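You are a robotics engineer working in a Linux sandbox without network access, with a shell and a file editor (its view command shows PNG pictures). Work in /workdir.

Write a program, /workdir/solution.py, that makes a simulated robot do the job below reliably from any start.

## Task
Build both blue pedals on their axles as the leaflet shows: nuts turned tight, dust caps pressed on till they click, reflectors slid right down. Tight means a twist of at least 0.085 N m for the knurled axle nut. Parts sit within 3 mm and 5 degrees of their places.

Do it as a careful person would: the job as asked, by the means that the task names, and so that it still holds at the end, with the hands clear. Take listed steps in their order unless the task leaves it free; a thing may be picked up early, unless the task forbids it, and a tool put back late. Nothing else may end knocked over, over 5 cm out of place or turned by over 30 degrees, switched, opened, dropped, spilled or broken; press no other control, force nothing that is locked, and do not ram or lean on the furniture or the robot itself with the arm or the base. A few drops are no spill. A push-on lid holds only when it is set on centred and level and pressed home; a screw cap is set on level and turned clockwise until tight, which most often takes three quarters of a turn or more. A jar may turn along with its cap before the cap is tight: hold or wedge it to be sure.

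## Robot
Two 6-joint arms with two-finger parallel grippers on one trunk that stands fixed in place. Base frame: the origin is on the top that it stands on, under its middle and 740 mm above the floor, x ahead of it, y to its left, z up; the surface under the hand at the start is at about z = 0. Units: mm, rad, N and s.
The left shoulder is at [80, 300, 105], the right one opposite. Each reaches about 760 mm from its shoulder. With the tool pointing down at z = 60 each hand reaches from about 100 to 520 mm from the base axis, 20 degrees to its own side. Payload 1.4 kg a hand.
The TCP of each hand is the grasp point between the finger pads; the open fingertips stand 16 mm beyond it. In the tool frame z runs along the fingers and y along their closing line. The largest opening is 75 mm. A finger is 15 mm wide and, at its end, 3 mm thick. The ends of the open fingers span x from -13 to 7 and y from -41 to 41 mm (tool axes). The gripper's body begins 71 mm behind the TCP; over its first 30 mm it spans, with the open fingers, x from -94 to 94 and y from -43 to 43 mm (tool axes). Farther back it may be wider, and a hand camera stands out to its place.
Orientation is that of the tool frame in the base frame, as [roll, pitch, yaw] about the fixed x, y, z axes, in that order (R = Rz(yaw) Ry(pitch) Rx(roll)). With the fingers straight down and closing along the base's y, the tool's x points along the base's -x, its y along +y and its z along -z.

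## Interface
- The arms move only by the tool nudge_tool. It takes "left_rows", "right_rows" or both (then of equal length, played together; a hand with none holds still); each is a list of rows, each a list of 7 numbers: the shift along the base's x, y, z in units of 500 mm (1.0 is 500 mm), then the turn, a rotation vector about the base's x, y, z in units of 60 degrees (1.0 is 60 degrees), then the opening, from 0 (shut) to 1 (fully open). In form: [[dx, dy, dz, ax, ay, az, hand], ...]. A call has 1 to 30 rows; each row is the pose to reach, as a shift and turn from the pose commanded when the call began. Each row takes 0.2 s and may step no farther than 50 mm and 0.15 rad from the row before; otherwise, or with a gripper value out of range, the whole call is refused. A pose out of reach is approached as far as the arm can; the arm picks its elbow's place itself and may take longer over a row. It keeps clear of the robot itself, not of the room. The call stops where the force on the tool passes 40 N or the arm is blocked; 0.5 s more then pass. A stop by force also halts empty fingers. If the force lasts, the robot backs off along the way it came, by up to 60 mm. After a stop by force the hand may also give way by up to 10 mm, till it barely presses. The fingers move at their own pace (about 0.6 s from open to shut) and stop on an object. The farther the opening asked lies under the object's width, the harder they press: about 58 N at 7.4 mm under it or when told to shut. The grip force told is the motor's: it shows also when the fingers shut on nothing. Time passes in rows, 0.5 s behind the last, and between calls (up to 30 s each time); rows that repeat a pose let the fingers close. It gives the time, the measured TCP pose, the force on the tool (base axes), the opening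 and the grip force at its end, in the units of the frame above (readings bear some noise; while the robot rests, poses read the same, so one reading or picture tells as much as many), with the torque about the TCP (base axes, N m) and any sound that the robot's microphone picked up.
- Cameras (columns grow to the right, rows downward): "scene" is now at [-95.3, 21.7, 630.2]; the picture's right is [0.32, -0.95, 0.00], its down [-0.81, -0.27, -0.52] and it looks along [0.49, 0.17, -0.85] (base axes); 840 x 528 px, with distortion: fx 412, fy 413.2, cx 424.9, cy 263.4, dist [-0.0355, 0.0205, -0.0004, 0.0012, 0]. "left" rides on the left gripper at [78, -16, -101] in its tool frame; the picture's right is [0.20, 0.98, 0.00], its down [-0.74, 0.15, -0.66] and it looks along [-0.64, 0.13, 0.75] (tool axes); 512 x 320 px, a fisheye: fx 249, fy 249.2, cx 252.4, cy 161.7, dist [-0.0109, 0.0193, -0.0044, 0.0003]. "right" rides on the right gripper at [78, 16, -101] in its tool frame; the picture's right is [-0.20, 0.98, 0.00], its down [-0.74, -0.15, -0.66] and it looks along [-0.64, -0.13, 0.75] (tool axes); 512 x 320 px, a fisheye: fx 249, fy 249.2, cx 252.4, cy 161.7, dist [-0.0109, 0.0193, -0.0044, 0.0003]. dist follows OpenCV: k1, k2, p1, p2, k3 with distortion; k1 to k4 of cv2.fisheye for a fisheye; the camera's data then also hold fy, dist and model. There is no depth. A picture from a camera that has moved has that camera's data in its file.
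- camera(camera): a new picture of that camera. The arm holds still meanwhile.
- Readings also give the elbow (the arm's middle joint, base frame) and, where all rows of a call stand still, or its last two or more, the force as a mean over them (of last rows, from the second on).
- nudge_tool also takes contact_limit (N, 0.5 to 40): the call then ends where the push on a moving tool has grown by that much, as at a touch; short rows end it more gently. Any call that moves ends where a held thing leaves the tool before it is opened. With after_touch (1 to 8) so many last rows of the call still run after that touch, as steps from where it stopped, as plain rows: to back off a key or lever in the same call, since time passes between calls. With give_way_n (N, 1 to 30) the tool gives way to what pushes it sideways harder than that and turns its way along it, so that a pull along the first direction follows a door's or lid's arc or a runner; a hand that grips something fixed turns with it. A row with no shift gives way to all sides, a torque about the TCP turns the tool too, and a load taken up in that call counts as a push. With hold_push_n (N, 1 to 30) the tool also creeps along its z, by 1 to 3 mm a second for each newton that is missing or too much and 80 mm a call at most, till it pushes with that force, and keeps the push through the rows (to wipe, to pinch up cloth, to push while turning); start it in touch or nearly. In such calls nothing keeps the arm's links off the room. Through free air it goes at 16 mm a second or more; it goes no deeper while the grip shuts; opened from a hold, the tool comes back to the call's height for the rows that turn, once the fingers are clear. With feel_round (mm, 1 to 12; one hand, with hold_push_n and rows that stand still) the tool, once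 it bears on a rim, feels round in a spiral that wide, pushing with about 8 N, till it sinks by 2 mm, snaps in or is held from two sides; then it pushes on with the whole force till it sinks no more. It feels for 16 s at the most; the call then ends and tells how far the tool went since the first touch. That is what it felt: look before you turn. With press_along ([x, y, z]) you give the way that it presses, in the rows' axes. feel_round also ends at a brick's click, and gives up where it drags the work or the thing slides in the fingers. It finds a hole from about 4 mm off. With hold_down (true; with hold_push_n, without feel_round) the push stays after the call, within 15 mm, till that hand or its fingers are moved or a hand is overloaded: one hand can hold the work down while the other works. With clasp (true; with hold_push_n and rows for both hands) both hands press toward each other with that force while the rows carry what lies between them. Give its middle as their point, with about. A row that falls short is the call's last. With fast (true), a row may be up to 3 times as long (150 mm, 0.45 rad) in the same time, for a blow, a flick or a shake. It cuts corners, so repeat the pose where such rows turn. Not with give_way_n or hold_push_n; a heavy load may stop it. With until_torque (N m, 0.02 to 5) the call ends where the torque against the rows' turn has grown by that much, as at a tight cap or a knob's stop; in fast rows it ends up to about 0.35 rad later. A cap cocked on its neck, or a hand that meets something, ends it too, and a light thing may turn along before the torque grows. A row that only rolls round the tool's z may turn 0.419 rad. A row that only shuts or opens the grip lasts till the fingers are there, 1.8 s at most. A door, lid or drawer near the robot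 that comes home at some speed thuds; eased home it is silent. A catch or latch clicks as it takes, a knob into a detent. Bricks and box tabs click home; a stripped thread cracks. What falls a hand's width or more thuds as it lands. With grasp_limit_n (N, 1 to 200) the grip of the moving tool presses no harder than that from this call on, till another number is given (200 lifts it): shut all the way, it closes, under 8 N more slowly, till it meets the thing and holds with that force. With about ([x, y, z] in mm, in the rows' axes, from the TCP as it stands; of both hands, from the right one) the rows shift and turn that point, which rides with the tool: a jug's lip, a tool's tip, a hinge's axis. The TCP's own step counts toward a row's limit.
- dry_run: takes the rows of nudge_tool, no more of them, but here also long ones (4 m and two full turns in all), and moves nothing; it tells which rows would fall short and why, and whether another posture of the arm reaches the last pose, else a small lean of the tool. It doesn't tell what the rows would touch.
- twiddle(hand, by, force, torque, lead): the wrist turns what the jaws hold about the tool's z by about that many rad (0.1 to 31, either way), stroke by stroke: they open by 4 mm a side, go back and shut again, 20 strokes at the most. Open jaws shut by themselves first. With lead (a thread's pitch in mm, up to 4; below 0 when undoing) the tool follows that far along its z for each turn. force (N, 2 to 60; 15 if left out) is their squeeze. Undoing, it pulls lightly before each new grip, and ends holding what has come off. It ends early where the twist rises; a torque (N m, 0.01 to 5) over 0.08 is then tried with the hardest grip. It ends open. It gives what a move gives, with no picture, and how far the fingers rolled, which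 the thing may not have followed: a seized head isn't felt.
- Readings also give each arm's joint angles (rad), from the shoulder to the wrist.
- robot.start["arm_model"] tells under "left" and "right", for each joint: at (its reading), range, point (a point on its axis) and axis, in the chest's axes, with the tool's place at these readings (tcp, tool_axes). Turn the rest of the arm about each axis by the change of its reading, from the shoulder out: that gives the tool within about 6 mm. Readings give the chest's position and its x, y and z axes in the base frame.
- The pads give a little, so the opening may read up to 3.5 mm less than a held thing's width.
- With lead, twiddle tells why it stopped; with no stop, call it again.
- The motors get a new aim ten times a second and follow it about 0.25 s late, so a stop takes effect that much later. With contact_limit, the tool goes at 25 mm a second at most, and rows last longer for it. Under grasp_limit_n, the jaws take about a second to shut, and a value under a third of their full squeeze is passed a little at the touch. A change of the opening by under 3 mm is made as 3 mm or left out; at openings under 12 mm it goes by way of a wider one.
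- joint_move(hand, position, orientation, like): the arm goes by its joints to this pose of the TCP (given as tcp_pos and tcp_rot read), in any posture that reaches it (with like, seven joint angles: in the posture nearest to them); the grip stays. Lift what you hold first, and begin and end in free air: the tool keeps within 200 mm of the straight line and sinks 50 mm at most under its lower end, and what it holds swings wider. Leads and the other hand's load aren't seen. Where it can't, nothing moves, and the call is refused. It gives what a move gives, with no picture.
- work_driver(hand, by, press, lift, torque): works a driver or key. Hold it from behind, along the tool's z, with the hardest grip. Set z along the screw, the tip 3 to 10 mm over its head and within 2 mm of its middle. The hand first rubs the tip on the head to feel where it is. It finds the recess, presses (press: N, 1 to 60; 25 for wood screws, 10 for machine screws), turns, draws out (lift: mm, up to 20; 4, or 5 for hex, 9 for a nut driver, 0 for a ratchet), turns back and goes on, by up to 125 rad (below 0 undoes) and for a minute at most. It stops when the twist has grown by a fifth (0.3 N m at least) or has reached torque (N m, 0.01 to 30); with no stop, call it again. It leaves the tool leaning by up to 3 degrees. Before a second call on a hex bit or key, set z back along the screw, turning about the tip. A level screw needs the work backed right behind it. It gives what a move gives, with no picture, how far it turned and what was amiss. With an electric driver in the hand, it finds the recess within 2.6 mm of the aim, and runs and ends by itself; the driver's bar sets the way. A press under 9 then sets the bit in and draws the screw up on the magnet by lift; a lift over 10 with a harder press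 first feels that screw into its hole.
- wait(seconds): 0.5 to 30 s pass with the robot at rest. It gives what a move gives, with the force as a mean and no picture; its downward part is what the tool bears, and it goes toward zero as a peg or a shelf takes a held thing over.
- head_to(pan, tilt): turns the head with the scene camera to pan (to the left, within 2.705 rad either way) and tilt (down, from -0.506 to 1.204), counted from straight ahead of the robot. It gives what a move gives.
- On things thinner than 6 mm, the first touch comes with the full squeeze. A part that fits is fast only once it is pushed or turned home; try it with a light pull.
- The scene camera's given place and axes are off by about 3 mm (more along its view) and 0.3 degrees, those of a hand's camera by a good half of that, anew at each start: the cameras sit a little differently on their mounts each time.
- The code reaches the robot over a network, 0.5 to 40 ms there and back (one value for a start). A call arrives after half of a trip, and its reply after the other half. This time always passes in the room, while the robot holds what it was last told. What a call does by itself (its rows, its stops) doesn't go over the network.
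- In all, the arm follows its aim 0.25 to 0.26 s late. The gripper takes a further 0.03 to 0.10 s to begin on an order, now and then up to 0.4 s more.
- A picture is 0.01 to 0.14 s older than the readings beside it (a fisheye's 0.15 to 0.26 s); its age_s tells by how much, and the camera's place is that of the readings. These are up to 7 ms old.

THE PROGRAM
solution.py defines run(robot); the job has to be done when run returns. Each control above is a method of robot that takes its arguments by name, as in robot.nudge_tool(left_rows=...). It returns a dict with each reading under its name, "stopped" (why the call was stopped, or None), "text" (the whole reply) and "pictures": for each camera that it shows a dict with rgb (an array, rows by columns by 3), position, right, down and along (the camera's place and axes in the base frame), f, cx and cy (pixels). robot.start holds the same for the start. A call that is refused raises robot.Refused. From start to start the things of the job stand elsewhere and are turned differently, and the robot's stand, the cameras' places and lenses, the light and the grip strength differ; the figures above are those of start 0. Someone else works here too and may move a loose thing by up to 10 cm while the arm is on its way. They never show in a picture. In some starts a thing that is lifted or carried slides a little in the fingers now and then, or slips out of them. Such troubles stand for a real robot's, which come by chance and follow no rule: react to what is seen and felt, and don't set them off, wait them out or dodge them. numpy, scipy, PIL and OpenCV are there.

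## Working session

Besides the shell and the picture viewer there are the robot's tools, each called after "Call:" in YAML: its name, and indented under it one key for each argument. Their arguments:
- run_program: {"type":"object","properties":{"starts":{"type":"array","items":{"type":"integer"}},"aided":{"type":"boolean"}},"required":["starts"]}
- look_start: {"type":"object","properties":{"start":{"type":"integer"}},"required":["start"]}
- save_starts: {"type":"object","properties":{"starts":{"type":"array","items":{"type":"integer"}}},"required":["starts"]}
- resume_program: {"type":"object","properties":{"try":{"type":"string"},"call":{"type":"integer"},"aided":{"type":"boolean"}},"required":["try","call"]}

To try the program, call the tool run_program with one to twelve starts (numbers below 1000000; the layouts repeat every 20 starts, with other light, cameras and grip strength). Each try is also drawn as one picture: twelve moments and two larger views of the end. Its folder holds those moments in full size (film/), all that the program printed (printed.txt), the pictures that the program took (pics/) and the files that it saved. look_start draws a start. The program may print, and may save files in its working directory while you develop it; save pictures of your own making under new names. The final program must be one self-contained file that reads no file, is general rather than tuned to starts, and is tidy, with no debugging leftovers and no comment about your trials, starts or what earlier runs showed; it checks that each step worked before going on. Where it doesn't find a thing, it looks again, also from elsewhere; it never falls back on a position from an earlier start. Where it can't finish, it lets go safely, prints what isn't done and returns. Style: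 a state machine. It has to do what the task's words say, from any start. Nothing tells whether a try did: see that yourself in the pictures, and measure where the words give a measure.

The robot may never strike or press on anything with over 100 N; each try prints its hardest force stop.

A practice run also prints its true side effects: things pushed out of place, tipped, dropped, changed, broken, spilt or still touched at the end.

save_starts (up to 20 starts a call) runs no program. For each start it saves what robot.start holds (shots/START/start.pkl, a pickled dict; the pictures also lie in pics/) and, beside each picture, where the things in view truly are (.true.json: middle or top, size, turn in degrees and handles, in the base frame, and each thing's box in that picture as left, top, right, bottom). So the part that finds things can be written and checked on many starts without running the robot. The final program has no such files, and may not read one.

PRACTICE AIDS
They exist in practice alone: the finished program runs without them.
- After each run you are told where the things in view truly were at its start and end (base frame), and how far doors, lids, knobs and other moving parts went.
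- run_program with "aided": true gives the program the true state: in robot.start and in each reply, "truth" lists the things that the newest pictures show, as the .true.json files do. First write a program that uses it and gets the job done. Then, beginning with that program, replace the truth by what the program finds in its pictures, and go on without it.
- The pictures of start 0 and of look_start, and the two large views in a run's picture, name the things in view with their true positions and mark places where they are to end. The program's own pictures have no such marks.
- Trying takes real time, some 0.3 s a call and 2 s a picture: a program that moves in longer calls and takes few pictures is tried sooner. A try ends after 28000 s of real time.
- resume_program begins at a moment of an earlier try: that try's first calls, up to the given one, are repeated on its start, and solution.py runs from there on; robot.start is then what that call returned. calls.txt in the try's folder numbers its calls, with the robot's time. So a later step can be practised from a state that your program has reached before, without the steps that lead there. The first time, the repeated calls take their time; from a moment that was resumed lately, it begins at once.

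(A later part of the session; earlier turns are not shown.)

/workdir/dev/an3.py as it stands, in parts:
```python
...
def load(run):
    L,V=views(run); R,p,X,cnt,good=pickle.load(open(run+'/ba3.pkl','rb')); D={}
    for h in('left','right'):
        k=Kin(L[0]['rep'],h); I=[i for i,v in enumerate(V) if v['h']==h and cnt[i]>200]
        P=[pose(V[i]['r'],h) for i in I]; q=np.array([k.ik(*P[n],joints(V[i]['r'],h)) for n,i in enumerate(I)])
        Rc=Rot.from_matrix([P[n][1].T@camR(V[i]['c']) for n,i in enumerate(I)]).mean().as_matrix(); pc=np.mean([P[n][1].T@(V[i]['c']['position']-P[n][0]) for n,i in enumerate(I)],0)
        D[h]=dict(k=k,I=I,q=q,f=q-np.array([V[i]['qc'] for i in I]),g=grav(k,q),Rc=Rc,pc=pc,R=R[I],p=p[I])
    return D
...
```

Call:
run_program:
  starts: [0]
  aided: true

```text
start 0: the program ran to its end; ended at 289 s after 158 calls; force stops 0; side effects: none; picture: runs/013_start0/film.png
truly, at the start (base frame, mm): large red bearing middle [256.0, 127.0, 17.0], turned -90.0 degrees; pedal body middle [165.0, 217.0, 39.0], turned 153.0 degrees; small green bearing middle [256.0, 182.0, 17.0], turned -90.0 degrees; pedal reflector middle [255.0, 71.0, 37.0], turned -90.0 degrees; pedal reflector middle [255.0, 35.0, 37.0], turned -90.0 degrees; large red bearing middle [254.0, -93.0, 17.0], turned -90.0 degrees; pedal body middle [258.0, -205.0, 39.0], turned 177.0 degrees; small green bearing middle [253.0, -148.0, 17.0], turned -90.0 degrees; pedal reflector middle [255.0, -1.0, 37.0], turned -90.0 degrees; pedal reflector middle [254.0, -37.0, 37.0], turned -90.0 degrees; knurled axle nut middle [448.0, 201.0, 6.0], turned 96.0 degrees; pedal dust cap middle [286.0, 262.0, 11.0], turned 53.0 degrees; knurled axle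 nut middle [427.0, -150.0, 6.0], turned 131.0 degrees; pedal dust cap middle [476.0, -131.0, 11.0], turned 128.0 degrees; arbor spacer middle [425.0, -300.0, 6.0], turned -90.0 degrees; arbor spacer middle [315.0, -400.0, 77.0], turned -90.0 degrees
truly, at the end (base frame, mm): pedal body middle [385.0, 130.0, 76.0], turned 90.0 degrees; small green bearing middle [385.0, 130.0, 117.0], turned -105.0 degrees; pedal reflector middle [255.0, 71.0, 37.0], turned -90.0 degrees; pedal reflector middle [255.0, 35.0, 37.0], turned -90.0 degrees; large red bearing middle [254.0, -93.0, 17.0], turned -90.0 degrees; pedal body middle [258.0, -205.0, 39.0], turned 177.0 degrees; small green bearing middle [253.0, -148.0, 17.0], turned -90.0 degrees; pedal reflector middle [255.0, -1.0, 37.0], turned -90.0 degrees; pedal reflector middle [254.0, -37.0, 37.0], turned -90.0 degrees; knurled axle nut middle [385.0, 130.0, 131.0], turned 78.0 degrees; pedal dust cap middle [286.0, 262.0, 11.0], turned 53.0 degrees; knurled axle nut middle [427.0, -150.0, 6.0], turned 131.0 degrees; pedal dust cap middle [476.0, -131.0, 11.0], turned 128.0 degrees; arbor spacer middle [315.0, -400.0, 77.0], turned -90.0 degrees; steel wire wheel middle [315.0, -400.0, 65.0], turned -90.0 degrees; arbor flange middle [315.0, -400.0, 55.0], turned -90.0 degrees
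5  0.35 19.59] tilt [-11.02  -0.33] yaw 164.8 16.6
  look nut above #140 [ 0.22 -0.31  0.59] [-1.42 -2.48 -1.21] bod 0.88/8 bod 0.71/41 jig 0.75/38 gre 0.63/7 cap 0.89/10 nut 0.26/8 nut 0.88/10 fin 0.80/7 fin 0.93/7
[ -1.36   0.8  143.17] tilt [ 0.14 -0.08] yaw -105.5 [ 3.25  0.34 19.59] tilt [-11.02  -0.33] yaw 164.8
 settle [-0.21  0.06  1.01]
  look nut over #144 [-0.07  0.42  0.1 ] [0.5  0.42 0.96] bod 0.85/5 bod 0.74/41 jig 0.76/38 gre 0.60/6 cap 0.89/9 nut 0.24/8 nut 0.86/10 fin 0.82/7 fin 0.92/7
[  0.5    0.29 133.11] tilt [0.01 0.17] yaw -105.2 [ 3.25  0.34 19.59] tilt [-11.02  -0.33] yaw 164.8
 settle [ 0.09  0.17 -0.11]
  look nut over #148 [ 0.08 -0.04  0.07] [-0.46 -0.37  0.45] bod 0.81/5 bod 0.74/41 jig 0.74/38 gre 0.58/6 cap 0.89/9 nut 0.24/8 nut 0.80/10 fin 0.86/7 fin 0.94/7
[  0.13  -0.18 131.96] tilt [ 0.08 -0.17] yaw -105.1 [ 3.25  0.34 19.59] tilt [-11.01  -0.34] yaw 164.8
127 [  0.63   0.83 129.69] tilt [ 0.05 -0.07] yaw -105.1 lag [-10.  30. -20.  32. -17.   0.] F [6.7, -2.1, 3.8] T [-0.02, 0.1, 0.0] w 16.6
125 [  0.62   0.94 128.5 ] tilt [ 0.04 -0.09] yaw -105.1 lag [  0.   2. -24.  36.  -0.   0.] F [3.2, -2.3, 5.2] T [0.05, 0.07, 0.04] w 16.6
  look nut z125 #151 [-0.28  0.09  0.13] [ 0.19  0.62 -0.16] bod 0.84/5 bod 0.73/41 jig 0.79/37 gre 0.75/3 cap 0.87/9 nut 0.25/8 nut 0.84/10 fin 0.79/7 fin 0.93/7
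[  0.71   1.24 128.64] tilt [ 0.03 -0.12] yaw -105.1 [ 3.25  0.34 19.59] tilt [-11.01  -0.33] yaw 164.8
122 [  0.69   1.19 128.39] tilt [0.1  0.02] yaw -105.1 lag [ -0.  -0. -34.  45.  -0.   0.] F [3.8, -3.2, 7.9] T [0.06, 0.09, 0.01] w 16.6
118 [  0.04  -0.09 125.42] tilt [0.33 0.45] yaw -105.1 lag [  0.  -3. -33.  39.   1.  -0.] F [3.2, -2.1, 8.8] T [0.07, 0.1, 0.02] w 16.3
  look nut z118 #154 [0.23 0.33 0.08] [ 1.16 -0.98  0.44] bod 0.77/4 bod 0.73/41 jig 0.76/37 cap 0.91/8 nut 0.38/8 nut 0.80/10 fin 0.73/7 fin 0.92/6
[  0.38  -0.34 125.51] tilt [0.26 0.5 ] yaw -105.1 [ 3.25  0.34 19.59] tilt [-11.01  -0.34] yaw 164.8
nut at 125.50529985103294
released lag [-0.  3. 13. -4.  2. -0.] F [-1.2, 0.2, -1.0] T [-0.01, -0.03, -0.01] w 32.3
  look nut open #156 [ 0.11 -0.06 -0.29] [ 0.48 -0.12  0.19] bod 0.86/4 bod 0.71/41 jig 0.77/37 cap 0.90/8 nut 0.33/10 nut 0.73/10 fin 0.70/11 fin 0.95/8
[  0.    -0.   125.51] tilt [-0. -0.] yaw -105.1
  look nut clear #158 [0.25 0.34 0.22] [ 0.54 -1.27 -0.06] bod 0.87/8 bod 0.72/41 jig 0.79/34 cap 0.92/11 nut 0.73/10 nut 0.82/10 fin 0.92/11 fin 0.96/8
[  0.32  -0.09 126.19] tilt [0.2  0.03] yaw -105.1
```

```bash
cd /workdir; cat runs/013_start0/printed.txt | cut -c1-230
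```

```text
  look cal #9 [-2.08  4.6   1.95] [-6.75 43.68  6.03] jig 0.72/62 cap 0.94/6 cap 0.75/11 nut 0.89/10 nut 0.84/10 fin 0.97/8 fin 0.97/8
  look cal #11 [-1.49 -0.79 -1.54] [ 2.6  2.8 -1.3] bod 0.84/17 jig 0.64/41 rac 0.86/8 red 0.87/6 ref 0.79/15 ref 0.68/16 ref 0.50/15 ref 0.79/13 cap 0.94/8 nut 0.77/10 fin 0.82/8 fin 0.96/8
  look cal #13 [ 0.91  1.55 -0.85] [ 6.05 -1.86 -0.18] bod 0.79/54 bod 0.75/33 jig 0.73/48 rac 0.86/18 red 0.80/13 red 0.96/13 gre 0.82/10 gre 0.95/10 ref 0.86/12 ref 0.74/12 ref 0.80/12 ref 0.79/15 cap 0.92/11 nut 0.82/10 fin 0.9
red plan 1.16 left 12.000000000000002 -150.0 -119.99999999999999
  look red hover #15 [ 0.88 -1.36 -0.48] [ 0.4   3.91 -1.7 ] bod 0.78/21 jig 0.63/43 rac 0.77/13 red 0.79/13 gre 0.59/10 cap 0.75/3 nut 0.84/10 nut 0.16/5 fin 0.67/8 fin 0.94/8
 settle [-0.16  0.31  0.44]
  look red near #19 [ 0.04  0.3  -0.07] [1.04 0.11 1.26] bod 0.79/21 jig 0.59/39 rac 0.73/11 red 0.79/13 gre 0.61/10 cap 0.73/4 nut 0.72/10 fin 0.59/8 fin 0.94/8
  look red around #21 [-0.29 -0.06 -0.18] [ 0.46  1.82 -0.55] bod 0.83/22 jig 0.59/30 rac 0.66/9 red 0.77/13 gre 0.58/10 nut 0.77/10 fin 0.56/8 fin 0.89/8
 at [-0.01  0.36  0.27] [ 1.71  0.78 -0.06]
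 width 20.8 58.2 moved [ 0.18 -0.09 -0.09]
 in hand [ 2.66 -0.28 15.58] tilt [-11.86  -0.  ] yaw 30.6
  look red shut #23 [-0.25  0.21 -0.17] [0.67 1.23 0.52] bod 0.74/32 jig 0.58/27 rac 0.75/12 red 0.57/8 red 0.65/13 gre 0.32/10 gre 0.51/10 nut 0.79/10 fin 0.60/7 fin 0.93/6
 in hand [ 2.04  0.   15.47] tilt [-11.91   0.33] yaw 30.6
  look red lifted #25 [ 0.16  0.36 -0.01] [-0.1   0.3   1.67] bod 0.77/33 jig 0.64/38 rac 0.77/12 red 0.73/8 red 0.46/13 gre 0.34/10 gre 0.60/10 ref 0.37/5 cap 0.81/4 nut 0.78/10 fin 0.50/7 fin 0.97/6
 in hand [ 2.07 -0.02 15.44] tilt [-11.84   0.42] yaw 30.6 20.8
  look red above #27 [ 0.15 -0.18  0.67] [ 0.13 -2.54  1.81] bod 0.86/4 jig 0.71/55 red 0.35/13 cap 0.91/9 nut 0.85/10 nut 0.76/10 fin 0.71/7 fin 0.95/6
[ -0.18  -0.51 140.22] tilt [-0.51 -0.39] yaw 30.3 [ 2.08 -0.02 15.44] tilt [-11.85   0.42] yaw 30.6
 settle [ 0.14  0.26 -0.34]
  look red over #33 [-0.04  0.23 -0.01] [0.63 0.32 0.16] bod 0.85/4 jig 0.73/54 red 0.35/13 cap 0.90/8 nut 0.86/10 nut 0.82/10 fin 0.72/7 fin 0.93/6
[  0.49  -0.08 131.65] tilt [-0.03 -0.18] yaw 29.9 [ 2.09 -0.02 15.44] tilt [-11.85   0.42] yaw 30.6
 settle [ 0.18 -0.03 -1.  ]
  look red over #36 [-0.13 -0.13  0.17] [-0.24 -0.19 -0.29] bod 0.89/3 jig 0.71/54 red 0.34/13 cap 0.87/8 nut 0.81/10 nut 0.74/10 fin 0.69/7 fin 0.93/6
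[ -0.18  -0.04 131.17] tilt [-0.09  0.16] yaw 30.0 [ 2.1  -0.02 15.44] tilt [-11.85   0.42] yaw 30.6
115 [ -0.48  -0.34 115.64] tilt [-0.08  0.11] yaw 30.0 lag [  0.  32. -16.  22.  17.   0.] F [5.2, -3.6, 1.9] T [0.1, 0.04, 0.03] w 20.8
98 [ -0.3   -0.25 106.49] tilt [0.39 0.9 ] yaw 30.0 lag [  1.  15. -25.  33.  18.   1.] F [4.7, -1.6, 5.2] T [0.03, 0.12, -0.03] w 20.8
64 [ 0.27 -0.36 64.98] tilt [-0.08  0.11] yaw 30.0 lag [  1. -26. -15.  23.   2.   1.] F [-0.3, -0.4, 2.0] T [0.07, 0.09, 0.0] w 20.8
  look red z64 #40 [-0.29 -0.1  -0.13] [ 1.36  0.3  -0.45] jig 0.67/58 red 0.46/8 cap 0.89/8 nut 0.86/10 nut 0.55/10 fin 0.73/7 fin 0.95/5
[ 0.17 -0.01 64.87] tilt [-0.11  0.09] yaw 30.0 [ 2.12 -0.04 15.43] tilt [-11.82   0.46] yaw 30.6
released lag [-0.  3.  5. -1.  1.  1.] F [1.5, -1.3, 0.6] T [-0.01, 0.03, 0.03] w 35.8
  look red open #42 [-0.27  0.06 -0.31] [1.02 0.77 0.25] jig 0.69/56 red 0.61/8 cap 0.91/8 nut 0.84/10 nut 0.58/10 fin 0.95/8 fin 0.96/8
[ 0.01  0.09 34.23] tilt [0.01 0.06] yaw 30.0
  look red clear #44 [0.4  0.19 0.31] [ 0.27 -2.15  0.04] bod 0.88/5 jig 0.74/51 red 0.92/7 cap 0.89/9 nut 0.82/10 nut 0.82/10 fin 0.91/8 fin 0.89/8
[-0.03  0.13 34.28] tilt [-0.01  0.07] yaw 30.0
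body plan 2.11 left 24.000000000000004 -150.0 -150.0
  look body hover #46 [-0.6  -0.16 -0.03] [-1.74  0.4  -3.19] bod 0.72/34 jig 0.52/40 rac 0.83/10 red 0.46/9 gre 0.84/6 ref 0.69/9 ref 0.67/12 ref 0.60/12 ref 0.64/12 cap 0.85/8 cap 0.92/11 nut 0.15/10 fin 0.93/6 fin 0.93/8
 settle [-0.26  0.14  0.97]
  look body near #48 [ 0.6  -0.45  0.88] [-4.55 -5.57  1.33] bod 0.68/34 jig 0.49/40 rac 0.82/10 red 0.53/9 gre 0.77/6 ref 0.69/8 ref 0.65/12 ref 0.60/12 ref 0.64/12 cap 0.67/7 cap 0.85/8 nut 0.79/3 nut 0.14/10 fin 0.88/6 fin 0.98
  look body around #50 [-0.55  0.34 -0.7 ] [ 2.47  3.15 -1.63] bod 0.68/35 jig 0.47/35 rac 0.83/9 red 0.25/4 gre 0.77/6 ref 0.81/3 ref 0.53/12 ref 0.45/12 ref 0.54/12 cap 0.88/3 cap 0.75/6 nut 0.24/3 fin 0.31/6 fin 0.98/8
 at [-0.87  0.53  0.24] [0.01 0.06 0.04]
 width 26.2 57.9 moved [ 0.18 -0.24  0.14]
 in hand [30.92 -0.24 78.55] tilt [-23.35  -0.05] yaw 32.3
  look body shut #52 [-0.12  0.07 -0.06] [ 0.47  0.55 -0.34] bod 0.71/34 jig 0.49/36 rac 0.84/9 red 0.32/9 gre 0.80/6 ref 0.80/3 ref 0.55/12 ref 0.51/12 ref 0.52/12 cap 0.87/3 nut 0.15/3 fin 0.22/7 fin 0.94/6
 in hand [31.03 -0.22 78.12] tilt [-23.48   0.1 ] yaw 32.4
  look body lifted #54 [ 0.34 -0.98  0.77] [-6.11 -3.51 -0.09] bod 0.75/34 jig 0.49/47 rac 0.86/10 red 0.50/9 gre 0.65/6 ref 0.67/9 ref 0.73/12 ref 0.55/12 ref 0.64/12 cap 0.72/7 nut 0.20/10 fin 0.23/7 fin 0.92/6
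 in hand [31.09 -0.23 78.01] tilt [-23.5    0.08] yaw 32.4 26.2
  look body above #56 [-0.09  0.25  0.  ] [-0.3   0.99  1.37] bod 0.80/64 bod 0.71/34 jig 0.67/30 rac 0.81/6 red 0.68/8 gre 0.78/10 ref 0.75/12 ref 0.68/12 ref 0.52/7 cap 0.87/4 fin 0.08/7 fin 0.91/6
[  2.35   2.16 136.83] tilt [-0.66 -1.26] yaw 0.5 [31.16 -0.25 77.95] tilt [-23.51   0.1 ] yaw 32.4
 settle [0.16 0.24 0.17]
  look body over #65 [-0.16  0.39 -0.1 ] [1.64 0.52 0.89] bod 0.83/63 bod 0.72/34 jig 0.67/31 rac 0.84/5 red 0.65/8 gre 0.82/10 ref 0.76/11 ref 0.61/12 ref 0.52/8 cap 0.92/4 fin 0.08/8 fin 0.95/6
[  0.85   0.1  132.08] tilt [-0.21 -0.01] yaw 0.0 [31.22 -0.25 77.9 ] tilt [-23.53   0.1 ] yaw 32.4
 settle [0.36 0.08 0.41]
  look body over #68 [ 0.2  -0.07  0.21] [-0.22 -1.38  0.28] bod 0.80/63 bod 0.74/34 jig 0.68/31 rac 0.83/5 red 0.72/8 gre 0.87/10 ref 0.75/11 ref 0.56/12 ref 0.46/6 cap 0.88/4 fin 0.08/8 fin 0.95/6
[  0.03  -0.67 132.63] tilt [0.07 0.11] yaw 0.1 [31.24 -0.24 77.89] tilt [-23.53   0.09] yaw 32.4
122 [ -0.18  -0.91 120.9 ] tilt [-0.   -0.02] yaw 0.1 lag [-1. 30. -7. 23.  1.  1.] F [4.6, -3.0, 3.1] T [0.03, 0.09, 0.04] w 26.2
114 [  0.02  -0.62 113.95] tilt [-0.   -0.03] yaw 0.1 lag [ -1.  33. -12.  28.   0.   0.] F [5.8, -1.2, 2.4] T [0.04, 0.07, 0.03] w 26.2
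108 [  0.48   0.05 106.86] tilt [-0.07 -0.22] yaw 0.1 lag [ 1. 31. -8. 28.  2.  1.] F [5.5, -1.9, 2.9] T [0.05, 0.1, -0.05] w 26.2
  look body z108 #72 [-0.03 -0.05 -0.38] [0.84 0.7  0.29] bod 0.82/62 bod 0.75/34 jig 0.65/29 rac 0.86/5 red 0.78/7 red 0.56/3 gre 0.81/10 ref 0.67/11 ref 0.66/11 ref 0.61/11 cap 0.85/4 fin 0.08/7 fin 0.95/6
[  0.51   0.15 106.49] tilt [-0.12 -0.23] yaw 0.1 [31.24 -0.22 77.88] tilt [-23.51   0.07] yaw 32.4
102 [  0.15  -0.44 100.95] tilt [-0.11 -0.18] yaw 0.1 lag [ -1.  32. -11.  28.   1.   1.] F [5.1, -2.4, 2.6] T [0.02, 0.07, -0.02] w 26.2
96 [ 0.17 -0.41 95.48] tilt [-0.04 -0.1 ] yaw 0.1 lag [ -1.  34. -10.  28.   2.   1.] F [5.0, -2.4, 1.7] T [0.04, 0.06, 0.0] w 26.2
85 [ 0.27 -0.48 84.1 ] tilt [-0.08 -0.2 ] yaw 0.0 lag [ -1.  33. -12.  30.   2.   1.] F [5.6, -2.3, 1.9] T [0.04, 0.07, -0.02] w 26.2
55 [-0.47 -0.4  54.92] tilt [-0.04 -0.2 ] yaw -0.0 lag [-10.  36. -16.  33.   3.   3.] F [5.4, -1.4, 2.0] T [0.04, 0.1, 0.02] w 26.2
46 [-0.56 -0.16 46.22] tilt [-0.07 -0.27] yaw -0.1 lag [ -2.  37. -18.  36.   3.   1.] F [5.1, -2.7, 1.0] T [0.04, 0.12, 0.04] w 26.2
  look body z46 #78 [-0.46  0.95 -1.42] [4.2  4.5  3.84] bod 0.78/57 bod 0.72/33 jig 0.69/38 rac 0.84/6 red 0.72/8 gre 0.70/10 ref 0.61/10 ref 0.45/11 ref 0.52/11 ref 0.53/11 cap 0.92/6 nut 0.76/10 fin 0.08/8 fin 0.91/6
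[ 0.74  0.7  44.81] tilt [-0.3  -0.52] yaw 0.2 [31.25 -0.22 77.86] tilt [-23.5    0.07] yaw 32.4
40 [ 1.02 -0.04 38.95] tilt [-0.23 -0.11] yaw 0.0 lag [-0. 30. -8. 28.  4. 12.] F [6.0, -1.7, 0.8] T [0.04, 0.12, 0.04] w 26.2
35 [ 0.77 -0.49 36.31] tilt [-0.18  0.07] yaw -0.0 lag [ -3.  28. -14.  35.  19.  -1.] F [5.1, -1.6, 2.2] T [0.12, 0.08, 0.02] w 26.2
30 [ 0.83 -0.61 35.68] tilt [-0.11  0.15] yaw 0.1 lag [  1.   2. -29.  49.  19. -14.] F [3.8, 0.3, 7.6] T [0.04, 0.2, -0.05] w 26.2
  look body z30 #82 [-0.52 -0.71  1.19] [-3.42 -0.5  -1.6 ] bod 0.75/56 bod 0.67/32 jig 0.66/39 rac 0.80/6 red 0.69/7 gre 0.62/10 ref 0.56/10 ref 0.44/10 ref 0.48/11 ref 0.47/12 cap 0.90/6 nut 0.82/10 fin 0.09/7 fin 0.95/6
[-0.19 -0.15 36.88] tilt [0.08 0.18] yaw 0.0 [31.24 -0.2  77.86] tilt [-23.5    0.06] yaw 32.4
released lag [-2.  4. 15. -7. -1.  1.] F [-0.9, 0.3, -2.0] T [-0.01, -0.02, 0.03] w 40.3
  look body open #84 [0.28 0.13 0.05] [-0.12 -0.68  1.52] bod 0.79/57 bod 0.76/32 jig 0.68/35 rac 0.83/6 red 0.62/7 gre 0.63/10 ref 0.60/10 ref 0.47/10 ref 0.51/11 ref 0.54/12 nut 0.77/10 fin 0.18/6 fin 0.95/8
[ 0.34 -0.06 37.23] tilt [-0.08  0.13] yaw 0.0
  look body clear #86 [0.43 0.31 0.33] [-0.8  -1.85  0.49] bod 0.77/61 bod 0.72/31 jig 0.64/33 rac 0.87/5 red 0.86/7 gre 0.80/10 ref 0.64/11 ref 0.54/11 ref 0.56/11 ref 0.53/7 cap 0.88/5 nut 0.82/5 fin 0.81/6 fin 0.92/8
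[ 0.3  -0.06 37.24] tilt [-0.06  0.14] yaw 0.0
green plan 1.45 left 12.000000000000002 -119.99999999999999 -135.0
  look green hover #88 [-0.12  0.19 -0.4 ] [-0.11  0.83 -0.3 ] bod 0.71/25 bod 0.74/10 jig 0.49/15 rac 0.82/16 red 0.63/11 gre 0.42/10 gre 0.78/10 ref 0.45/10 ref 0.47/10 ref 0.43/10 ref 0.54/12 cap 0.94/11 nut 0.25/7 fin 0.95/10 
 settle [ 0.07 -1.18  0.68]
  look green near #96 [ 0.03 -0.1   0.22] [-1.78 -0.12  0.24] bod 0.61/17 bod 0.50/7 jig 0.46/18 rac 0.80/16 red 0.65/12 gre 0.34/10 gre 0.67/10 ref 0.41/5 ref 0.41/10 ref 0.38/10 ref 0.45/12 cap 0.91/11 nut 0.15/8 fin 0.95/10 fin
  look green around #98 [-0.01 -0.07  0.01] [-0.05 -0.39 -1.5 ] bod 0.57/11 bod 0.75/4 jig 0.53/12 rac 0.80/15 red 0.58/12 gre 0.42/10 gre 0.74/10 ref 0.35/5 ref 0.30/5 ref 0.47/6 ref 0.43/12 cap 0.92/11 nut 0.25/8 fin 0.92/10 fin
 at [-0.13 -0.2   0.56] [-3.35 -4.35 -0.91]
 width 17.6 58.1 moved [0.18 0.07 0.32]
 in hand [ 3.58  0.1  18.14] tilt [-12.19  -0.04] yaw 60.6
  look green shut #100 [-0.39  0.03 -0.4 ] [ 1.    0.94 -1.53] bod 0.64/11 jig 0.61/16 rac 0.82/15 red 0.51/12 gre 0.41/10 gre 0.65/10 ref 0.42/5 ref 0.34/5 ref 0.39/6 ref 0.45/12 cap 0.85/11 nut 0.14/8 fin 0.66/7 fin 0.92/7
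 in hand [ 2.98  0.23 18.06] tilt [-11.71  -0.14] yaw 60.5
  look green lifted #102 [-0.11  0.22 -0.31] [0.42 0.9  0.11] bod 0.71/20 jig 0.52/32 rac 0.81/16 red 0.68/12 gre 0.48/10 gre 0.52/10 ref 0.43/10 ref 0.35/10 ref 0.35/10 ref 0.52/12 cap 0.84/4 cap 0.94/11 nut 0.17/8 fin 0.59/7 fin
 in hand [ 2.95  0.23 18.02] tilt [-11.38  -0.24] yaw 60.5 17.6
  look green above #104 [ 0.08 -0.43  0.36] [-1.47 -1.44  0.89] bod 0.82/48 bod 0.71/40 jig 0.76/38 rac 0.83/6 red 0.81/8 gre 0.83/10 gre 0.60/10 ref 0.74/11 ref 0.63/12 ref 0.58/10 cap 0.87/11 nut 0.81/10 nut 0.80/6 fin 0.65/7 fi
[ -1.     0.1  141.21] tilt [-0.13 -0.16] yaw -14.9 [ 2.95  0.22 17.99] tilt [-11.11  -0.32] yaw 60.5
 settle [ 0.36  0.18 -0.78]
  look green over #110 [-0.2   0.1   0.11] [-0.31  0.56  0.11] bod 0.81/47 bod 0.70/39 jig 0.75/36 rac 0.87/6 red 0.78/7 gre 0.90/10 gre 0.63/10 ref 0.69/11 ref 0.57/12 ref 0.59/11 cap 0.88/11 nut 0.83/10 nut 0.85/6 fin 0.62/7 fin
[  0.27  -0.14 131.36] tilt [-0.02  0.34] yaw -14.9 [ 2.94  0.2  17.95] tilt [-10.88  -0.4 ] yaw 60.5
 settle [ 0.04  0.16 -0.67]
  look green over #113 [0.   0.04 0.45] [-0.97 -1.08  0.36] bod 0.81/47 bod 0.70/40 jig 0.74/36 rac 0.90/6 red 0.84/7 gre 0.91/10 gre 0.61/10 ref 0.73/11 ref 0.57/12 ref 0.60/11 cap 0.88/11 nut 0.78/10 nut 0.76/6 fin 0.61/7 fin 0.
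[  0.19  -0.05 131.82] tilt [0.29 0.31] yaw -15.0 [ 2.94  0.19 17.92] tilt [-10.72  -0.43] yaw 60.5
125 [  0.44  -0.56 124.99] tilt [0.03 0.13] yaw -14.9 lag [  1. -28.  -6.  16. -16.  -0.] F [-1.0, 0.5, 2.8] T [0.01, 0.12, 0.04] w 17.6
121 [  0.43  -0.69 121.54] tilt [-0.   0.1] yaw -14.9 lag [ -1.   2. -11.  19.  -1.  -1.] F [2.7, -1.3, 2.5] T [0.02, 0.09, -0.01] w 17.6
  look green z121 #116 [-0.19  0.02 -0.48] [0.95 1.39 0.05] bod 0.79/41 bod 0.71/38 jig 0.72/37 rac 0.89/6 red 0.79/7 gre 0.88/10 gre 0.69/10 ref 0.67/11 ref 0.57/11 ref 0.63/11 cap 0.90/11 nut 0.83/10 nut 0.62/5 fin 0.28/7 fin 0.
[  0.48  -0.46 121.1 ] tilt [0.05 0.2 ] yaw -14.9 [ 2.94  0.19 17.87] tilt [-10.53  -0.48] yaw 60.5
117 [  0.57  -0.47 117.94] tilt [0.   0.13] yaw -14.9 lag [ -0.   3. -10.  20.  -1.   1.] F [2.8, -1.5, 2.3] T [0.07, 0.05, 0.0] w 17.6
114 [  0.74  -0.2  115.5 ] tilt [-0.07 -0.01] yaw -14.9 lag [ -1.   4. -15.  26.  -1.   1.] F [4.0, -1.5, 4.7] T [0.03, 0.1, 0.0] w 17.6
  look green z114 #119 [-0.07 -0.15 -0.11] [-0.37  0.24  0.25] bod 0.79/39 bod 0.70/38 jig 0.74/39 rac 0.90/6 red 0.78/7 gre 0.86/10 gre 0.61/7 ref 0.69/11 ref 0.57/11 ref 0.57/11 ref 0.52/3 cap 0.88/11 nut 0.80/10 nut 0.74/5 fin 
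[  0.6   -0.1  115.42] tilt [-0.06  0.05] yaw -14.9 [ 2.96  0.19 17.84] tilt [-10.48  -0.54] yaw 60.5
released lag [ 1.  3.  8. -3. -1.  2.] F [-0.5, 0.9, -0.6] T [-0.02, 0.0, 0.0] w 32.6
  look green open #121 [-0.07 -0.3   0.03] [-0.84 -0.06  0.07] bod 0.78/39 bod 0.70/36 jig 0.71/40 rac 0.91/6 red 0.75/7 gre 0.88/10 gre 0.20/6 ref 0.67/11 ref 0.58/11 ref 0.66/11 ref 0.52/3 cap 0.87/11 nut 0.78/10 nut 0.70/5 fin 
[  0.  -0. 110.] tilt [ 0. -0.] yaw -14.9
  look green clear #123 [0.14 0.13 0.57] [-1.7  -1.38  0.8 ] bod 0.82/52 bod 0.69/38 jig 0.74/38 rac 0.83/6 red 0.69/8 gre 0.88/10 gre 0.65/6 ref 0.75/11 ref 0.65/12 ref 0.58/11 cap 0.88/11 nut 0.82/10 nut 0.81/6 fin 0.88/11 fin 0
[ -0.06   0.03 113.22] tilt [-0.01  0.01] yaw -14.9
nut plan 2.67 left 12.000000000000002 -14.999999999999998 -119.99999999999999
  look nut hover #125 [-0.63 -0.13  0.13] [ 0.53  1.85 -0.25] bod 0.68/23 jig 0.71/10 nut 0.56/10 fin 0.95/11 fin 0.94/8
 settle [ 0.99 -0.01  0.38]
  look nut near #132 [-0.37  0.14  0.05] [0.22 1.3  0.66] bod 0.68/13 jig 0.67/12 nut 0.60/10 fin 0.96/11 fin 0.95/8
  look nut around #134 [-0.1   0.02 -0.01] [0.12 0.4  0.58] bod 0.62/10 jig 0.67/12 nut 0.62/10 fin 0.65/11 fin 0.87/8
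 at [ 0.11 -0.42  0.53] [0.25 2.67 1.92]
 width 16.6 57.8 moved [ 0.05 -0.02  0.46]
 in hand [ 3.94  0.39 19.71] tilt [-11.81  -0.02] yaw 164.8
  look nut shut #136 [-0.07 -0.03 -0.11] [ 0.34  0.25 -0.14] bod 0.72/10 jig 0.61/12 nut 0.57/8 fin 0.85/7 fin 0.86/7
 in hand [ 3.33  0.34 19.62] tilt [-11.31  -0.25] yaw 164.8
  look nut lifted #138 [-0.31  0.23 -0.83] [ 1.38  1.98 -0.12] bod 0.71/21 jig 0.69/10 nut 0.60/8 fin 0.78/7 fin 0.87/7
 in hand [ 3.25  0.35 19.59] tilt [-11.02  -0.33] yaw 164.8 16.6
  look nut above #140 [ 0.22 -0.31  0.59] [-1.42 -2.48 -1.21] bod 0.88/8 bod 0.71/41 jig 0.75/38 gre 0.63/7 cap 0.89/10 nut 0.26/8 nut 0.88/10 fin 0.80/7 fin 0.93/7
[ -1.36   0.8  143.17] tilt [ 0.14 -0.08] yaw -105.5 [ 3.25  0.34 19.59] tilt [-11.02  -0.33] yaw 164.8
 settle [-0.21  0.06  1.01]
  look nut over #144 [-0.07  0.42  0.1 ] [0.5  0.42 0.96] bod 0.85/5 bod 0.74/41 jig 0.76/38 gre 0.60/6 cap 0.89/9 nut 0.24/8 nut 0.86/10 fin 0.82/7 fin 0.92/7
[  0.5    0.29 133.11] tilt [0.01 0.17] yaw -105.2 [ 3.25  0.34 19.59] tilt [-11.02  -0.33] yaw 164.8
 settle [ 0.09  0.17 -0.11]
  look nut over #148 [ 0.08 -0.04  0.07] [-0.46 -0.37  0.45] bod 0.81/5 bod 0.74/41 jig 0.74/38 gre 0.58/6 cap 0.89/9 nut 0.24/8 nut 0.80/10 fin 0.86/7 fin 0.94/7
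[  0.13  -0.18 131.96] tilt [ 0.08 -0.17] yaw -105.1 [ 3.25  0.34 19.59] tilt [-11.01  -0.34] yaw 164.8
127 [  0.63   0.83 129.69] tilt [ 0.05 -0.07] yaw -105.1 lag [-10.  30. -20.  32. -17.   0.] F [6.7, -2.1, 3.8] T [-0.02, 0.1, 0.0] w 16.6
125 [  0.62   0.94 128.5 ] tilt [ 0.04 -0.09] yaw -105.1 lag [  0.   2. -24.  36.  -0.   0.] F [3.2, -2.3, 5.2] T [0.05, 0.07, 0.04] w 16.6
  look nut z125 #151 [-0.28  0.09  0.13] [ 0.19  0.62 -0.16] bod 0.84/5 bod 0.73/41 jig 0.79/37 gre 0.75/3 cap 0.87/9 nut 0.25/8 nut 0.84/10 fin 0.79/7 fin 0.93/7
[  0.71   1.24 128.64] tilt [ 0.03 -0.12] yaw -105.1 [ 3.25  0.34 19.59] tilt [-11.01  -0.33] yaw 164.8
122 [  0.69   1.19 128.39] tilt [0.1  0.02] yaw -105.1 lag [ -0.  -0. -34.  45.  -0.   0.] F [3.8, -3.2, 7.9] T [0.06, 0.09, 0.01] w 16.6
118 [  0.04  -0.09 125.42] tilt [0.33 0.45] yaw -105.1 lag [  0.  -3. -33.  39.   1.  -0.] F [3.2, -2.1, 8.8] T [0.07, 0.1, 0.02] w 16.3
  look nut z118 #154 [0.23 0.33 0.08] [ 1.16 -0.98  0.44] bod 0.77/4 bod 0.73/41 jig 0.76/37 cap 0.91/8 nut 0.38/8 nut 0.80/10 fin 0.73/7 fin 0.92/6
[  0.38  -0.34 125.51] tilt [0.26 0.5 ] yaw -105.1 [ 3.25  0.34 19.59] tilt [-11.01  -0.34] yaw 164.8
nut at 125.50529985103294
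released lag [-0.  3. 13. -4.  2. -0.] F [-1.2, 0.2, -1.0] T [-0.01, -0.03, -0.01] w 32.3
  look nut open #156 [ 0.11 -0.06 -0.29] [ 0.48 -0.12  0.19] bod 0.86/4 bod 0.71/41 jig 0.77/37 cap 0.90/8 nut 0.33/10 nut 0.73/10 fin 0.70/11 fin 0.95/8
[  0.    -0.   125.51] tilt [-0. -0.] yaw -105.1
  look nut clear #158 [0.25 0.34 0.22] [ 0.54 -1.27 -0.06] bod 0.87/8 bod 0.72/41 jig 0.79/34 cap 0.92/11 nut 0.73/10 nut 0.82/10 fin 0.92/11 fin 0.96/8
[  0.32  -0.09 126.19] tilt [0.2  0.03] yaw -105.1
```

View /workdir/runs/013_start0/film.png

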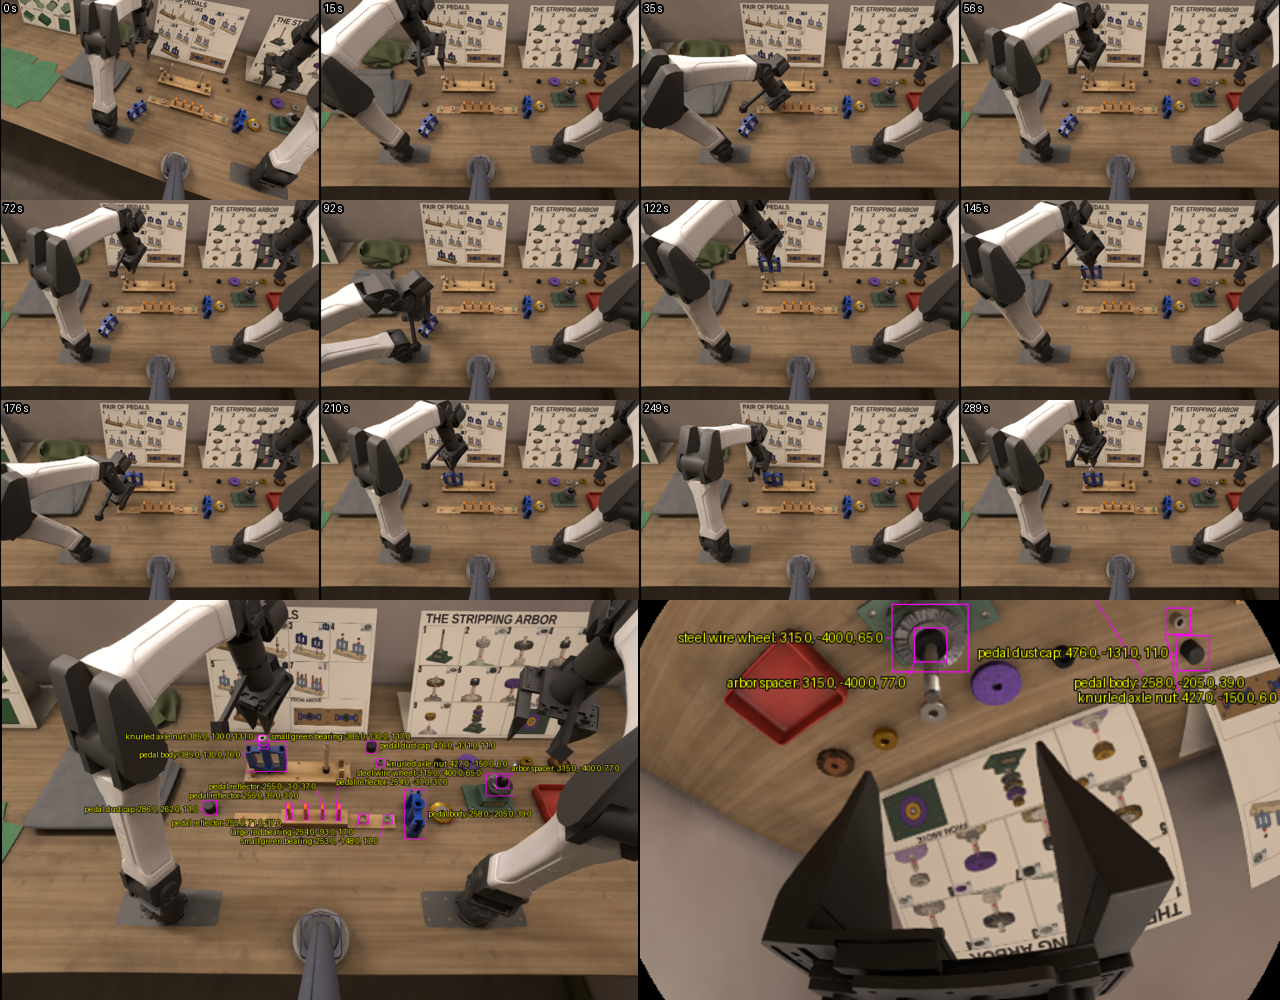

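```bash
cd /workdir; ls runs/013_start0 runs/013_start0/pics | head -70; cat dev/replay.py dev/ov.py dev/lib.py dev/sim.py; python3 - <<'E'
import pickle
L=pickle.load(open('runs/013_start0/log.pkl','rb'))
for i in (44,86,119,121,123,154,156,158):
    print(i,L[i][0])
    for t in L[i][2].get('truth',[]):
        if abs(t.get('middle',[0,0,0])[0]-385)<5: print('   ',t)
E
```

```text
runs/013_start0:
calls.txt
film
film.png
log.pkl
pics
printed.txt
solution.py

runs/013_start0/pics:
000_left.json
000_left.png
000_right.json
000_right.png
000_scene.json
000_scene.png
008_scene.json
008_scene.png
011_left.json
011_left.png
013_left.json
013_left.png
016_left.json
016_left.png
018_left.json
018_left.png
024_left.json
024_left.png
026_left.json
026_left.png
029_left.json
029_left.png
031_left.json
031_left.png
034_left.json
034_left.png
042_left.json
042_left.png
046_left.json
046_left.png
052_left.json
052_left.png
054_left.json
054_left.png
057_left.json
057_left.png
059_left.json
059_left.png
062_left.json
062_left.png
064_left.json
064_left.png
067_left.json
067_left.png
069_left.json
069_left.png
072_left.json
072_left.png
083_left.json
083_left.png
087_left.json
087_left.png
092_left.json
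092_left.png
099_left.json
099_left.png
104_left.json
104_left.png
106_left.json
106_left.png
"""replay.py RUN [tags]: runs solution.py (or the run's own) on recorded replies"""
import sys,pickle,os,cv2,numpy as np
sys.path.insert(0,'/workdir/dev'); from sheet import sheet
run=sys.argv[1]; g={}; exec(compile(open(os.environ.get('SRC',run+'/solution.py')).read(),'solution.py','exec'),g)
src=open('/workdir/dev/lib.py').read(); exec(src[src.index('def overlay'):src.index('NAMES=')],g)
class End(BaseException): pass
class Replay:
    replay=True; Refused=ValueError
    def __init__(s): s.log=pickle.load(open(run+'/log.pkl','rb')); s.start=s.log[0][2]; s.i=0; s.ims={}
    def seen(s,w,pic,tag):
        s.ims[s.i]=(tag,g['overlay'](w,pic,w.things+w.fingers.get(pic.name,[]),3)[::-1,::-1],pic.name)
    def __getattr__(s,n):
        def f(**k):
            s.i+=1
            if s.i>=len(s.log) or s.log[s.i][0]!=n: raise End()
            return s.log[s.i][2]
        return f
r=Replay()
try: g['run'](r)
except End: print('log ends/diverges at',r.i)
os.makedirs('/tmp/ov',exist_ok=True)
for f in os.listdir('/tmp/ov'): os.remove('/tmp/ov/'+f)
for i,(tag,im,n) in r.ims.items(): cv2.imwrite(f'/tmp/ov/{i:03d}_{tag.replace(" ","_")}.png',im)
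import sys,glob; sys.path.insert(0,'/workdir/dev'); from sheet import sheet
import cv2
ids=sys.argv[1].split(','); crop=eval(sys.argv[2]) if len(sys.argv)>2 else (520,400,1040,900)
sheet([glob.glob('/tmp/ov/%03d_*'%int(i))[0] for i in ids],'/workdir/v/a.png',int(sys.argv[3]) if len(sys.argv)>3 else 3,float(sys.argv[4]) if len(sys.argv)>4 else 1,crop=crop)
import pickle,sys,time,glob,json,os
for f in sorted(glob.glob('/workdir/src/[a-z]_*.py')): exec(compile(open(f).read(),f,'exec'))
sys.path.insert(0,'/workdir/dev'); from sheet import sheet
np.set_printoptions(precision=2, suppress=True, linewidth=200)
rad=np.radians; deg=np.degrees
def overlay(w,pic,things,scale=2,crop=None,x=None):
    x=w.x if x is None else x
    im=(255*np.clip(pic.rgb[:,:,::-1]/255,0,1)**.8).astype(np.uint8); o=np.zeros(2)
    if crop is not None:
        x0,y0,x1,y1=[int(v) for v in crop]; im=cv2.copyMakeBorder(im,200,200,200,200,0)[y0+200:y1+200,x0+200:x1+200]; o=np.array([x0,y0])
    im=cv2.resize(im,None,fx=scale,fy=scale,interpolation=cv2.INTER_CUBIC)
    E=w.edges(pic,things,x)
    if E.count:
        px,inw,_,_=w.linearised(pic,things,E,x,{}); off,pl=w.offsets(pic,E,px,inw,2.5)
        for p,d,s in zip(px,off,pl):
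            c=(0,255,0) if abs(d)<.7 and s>.4 else (0,255,255) if s>.4 else (0,0,255)
            cv2.circle(im,tuple((((p-o+.5)*scale-.5)*16).astype(int).tolist()),14,c,-1,cv2.LINE_AA,4)
    return im
NAMES={'large red bearing':'red','small green bearing':'green','pedal body':'body','pedal reflector':'reflector','knurled axle nut':'nut','pedal dust cap':'cap'}
def truth(s):
    T={}
    for f in glob.glob(f'/workdir/shots/{s%20}/pics/000_*.true.json'):
        for t in json.load(open(f))['things']:
            if 'centre' in t: T[(NAMES.get(t['name'],t['name']),)+tuple(t['centre'])]=t.get('yaw',0)
    return [k+(v,) for k,v in T.items()]
"""A dry robot without contacts or pictures, to catch slips of the pen."""
import sys,pickle,os,numpy as np
g={}; exec(compile(open('/workdir/solution.py').read(),'solution.py','exec'),g); G=type('G',(),g)
S=int(sys.argv[1]) if len(sys.argv)>1 else 0
L=pickle.load(open(f'/workdir/data/s{S}/log.pkl','rb')); R=g['Rotation']
class Dry:
    Refused=ValueError
    def __init__(s):
        s.start=L[0]['rep']; s.A={h:g['Arm'](s.start,h) for h in('left','right')}; s.w={h:75. for h in s.A}
    def rep(s):
        r=dict(s.start); r['stopped']=None; r['text']=''
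        for h,a in s.A.items():
            T=a.pose(a.q); r[h+'_tcp_pos']=T[:3,3]; r[h+'_tcp_rot']=R.from_matrix(T[:3,:3]).as_euler('xyz'); r[h+'_joint angles']=np.insert(a.q,2,0); r[h+'_width']=s.w[h]
        return r
    def go(s,a,T):
        a.command=a.joints_for(T,a.command); assert a.room(a.command)>=0,('limit',a.command); a.q=np.clip(a.q,a.command+a.SAG-a.FRICTION,a.command+a.SAG+a.FRICTION)
    def joint_move(s,hand,position,orientation,like=None):
        s.go(s.A[hand],g['frame'](position,R.from_euler('xyz',orientation).as_matrix())); return s.rep()
    def nudge_tool(s,**k):
        for h,a in s.A.items():
            if h+'_rows' in k:
                M=np.array([[0]*7]+k[h+'_rows']); d=np.diff(M,axis=0); assert len(M)<=31 and np.linalg.norm(d[:,:3],axis=1).max()*500<50 and np.linalg.norm(d[:,3:6],axis=1).max()*1.047<.15
                T=a.pose(a.command)
                for m in M[1:]: s.go(a,g['frame'](T[:3,3]+m[:3]*500,g['turn'](m[3:6]*np.pi/3)@T[:3,:3])); s.w[h]=max(m[6]*75,float(os.environ.get('W',20)))
        return s.rep()
    def camera(s,camera):
        if camera=='scene': return L[9]['rep']
        p=dict(s.start['pictures'][camera]); p['rgb']=p['rgb']*0+100; return dict(pictures={camera:p})
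    def __getattr__(s,n): return lambda *a,**k:s.rep()
os.chdir('/tmp'); g['run'](Dry()); print('dry run ok')
44 camera
86 camera
119 camera
121 camera
123 camera
154 camera
156 camera
158 camera
```

```bash
cd /workdir; export OMP_NUM_THREADS=1 OPENBLAS_NUM_THREADS=1; python3 - <<'E'
import pickle
L=pickle.load(open('runs/013_start0/log.pkl','rb'))
for i in (44,86,123,158):
    r=L[i][2]; print(i,L[i][0],type(r.get('truth')))
    T=r.get('truth'); T=T if isinstance(T,list) else T.get('things',T)
    for t in T:
        if abs(t.get('centre',[0,0,0])[0]-385)<5: print('   ',t)
E
time python3 dev/replay.py runs/013_start0 > /tmp/rp.txt; ls /tmp/ov | tr '\n' ' '; python3 dev/ov.py "86,113,119,121,123,148,154,156,158" "(500,380,1060,860)" 3 0.8
```

```text
44 camera <class 'list'>
    {'name': 'large red bearing', 'centre': [385.0, 130.0, 38.0], 'size': [22.0, 22.0, 8.0], 'yaw': -58.0, 'tilt': 0, 'foot_top_z': [34.0, 42.0]}
86 camera <class 'list'>
    {'name': 'large red bearing', 'centre': [385.0, 130.0, 38.0], 'size': [22.0, 22.0, 8.0], 'yaw': -58.0, 'tilt': 0, 'foot_top_z': [34.0, 42.0]}
    {'name': 'pedal body', 'centre': [385.0, 130.0, 76.0], 'size': [87.0, 30.0, 78.0], 'yaw': 90.0, 'tilt': 0, 'foot_top_z': [37.0, 115.0]}
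123 camera <class 'list'>
    {'name': 'large red bearing', 'centre': [385.0, 130.0, 38.0], 'size': [22.0, 22.0, 8.0], 'yaw': -58.0, 'tilt': 0, 'foot_top_z': [34.0, 42.0]}
    {'name': 'pedal body', 'centre': [385.0, 130.0, 76.0], 'size': [87.0, 30.0, 78.0], 'yaw': 90.0, 'tilt': 0, 'foot_top_z': [37.0, 115.0]}
    {'name': 'small green bearing', 'centre': [385.0, 130.0, 117.0], 'size': [19.0, 19.0, 7.0], 'yaw': -105.0, 'tilt': 3, 'foot_top_z': [113.0, 121.0]}
158 camera <class 'list'>
    {'name': 'large red bearing', 'centre': [385.0, 130.0, 38.0], 'size': [22.0, 22.0, 8.0], 'yaw': -58.0, 'tilt': 0, 'foot_top_z': [34.0, 42.0]}
    {'name': 'pedal body', 'centre': [385.0, 130.0, 76.0], 'size': [87.0, 30.0, 78.0], 'yaw': 90.0, 'tilt': 0, 'foot_top_z': [37.0, 115.0]}
    {'name': 'small green bearing', 'centre': [385.0, 130.0, 117.0], 'size': [19.0, 19.0, 7.0], 'yaw': -105.0, 'tilt': 3, 'foot_top_z': [113.0, 121.0]}
    {'name': 'knurled axle nut', 'centre': [385.0, 130.0, 131.0], 'size': [18.0, 18.0, 11.0], 'yaw': 78.0, 'tilt': 0, 'foot_top_z': [126.0, 137.0]}
009_cal.png 011_cal.png 013_cal.png 015_red_hover.png 019_red_near.png 021_red_around.png 023_red_shut.png 025_red_lifted.png 027_red_above.png 033_red_over.png 036_red_over.png 040_red_z64.png 042_red_open.png 044_red_clear.png 046_body_hover.png 048_body_near.png 050_body_around.png 052_body_shut.png 054_body_lifted.png 056_body_above.png 065_body_over.png 068_body_over.png 072_body_z108.png 078_body_z46.png 082_body_z30.png 084_body_open.png 086_body_clear.png 088_green_hover.png 096_green_near.png 098_green_around.png 100_green_shut.png 102_green_lifted.png 104_green_above.png 110_green_over.png 113_green_over.png 116_green_z121.png 119_green_z114.png 121_green_open.png 123_green_clear.png 125_nut_hover.png 132_nut_near.png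 134_nut_around.png 136_nut_shut.png 138_nut_lifted.png 140_nut_above.png 144_nut_over.png 148_nut_over.png 151_nut_z125.png 154_nut_z118.png 156_nut_open.png 158_nut_clear.png 
real	0m28.406s
user	0m27.879s
sys	0m0.603s
```

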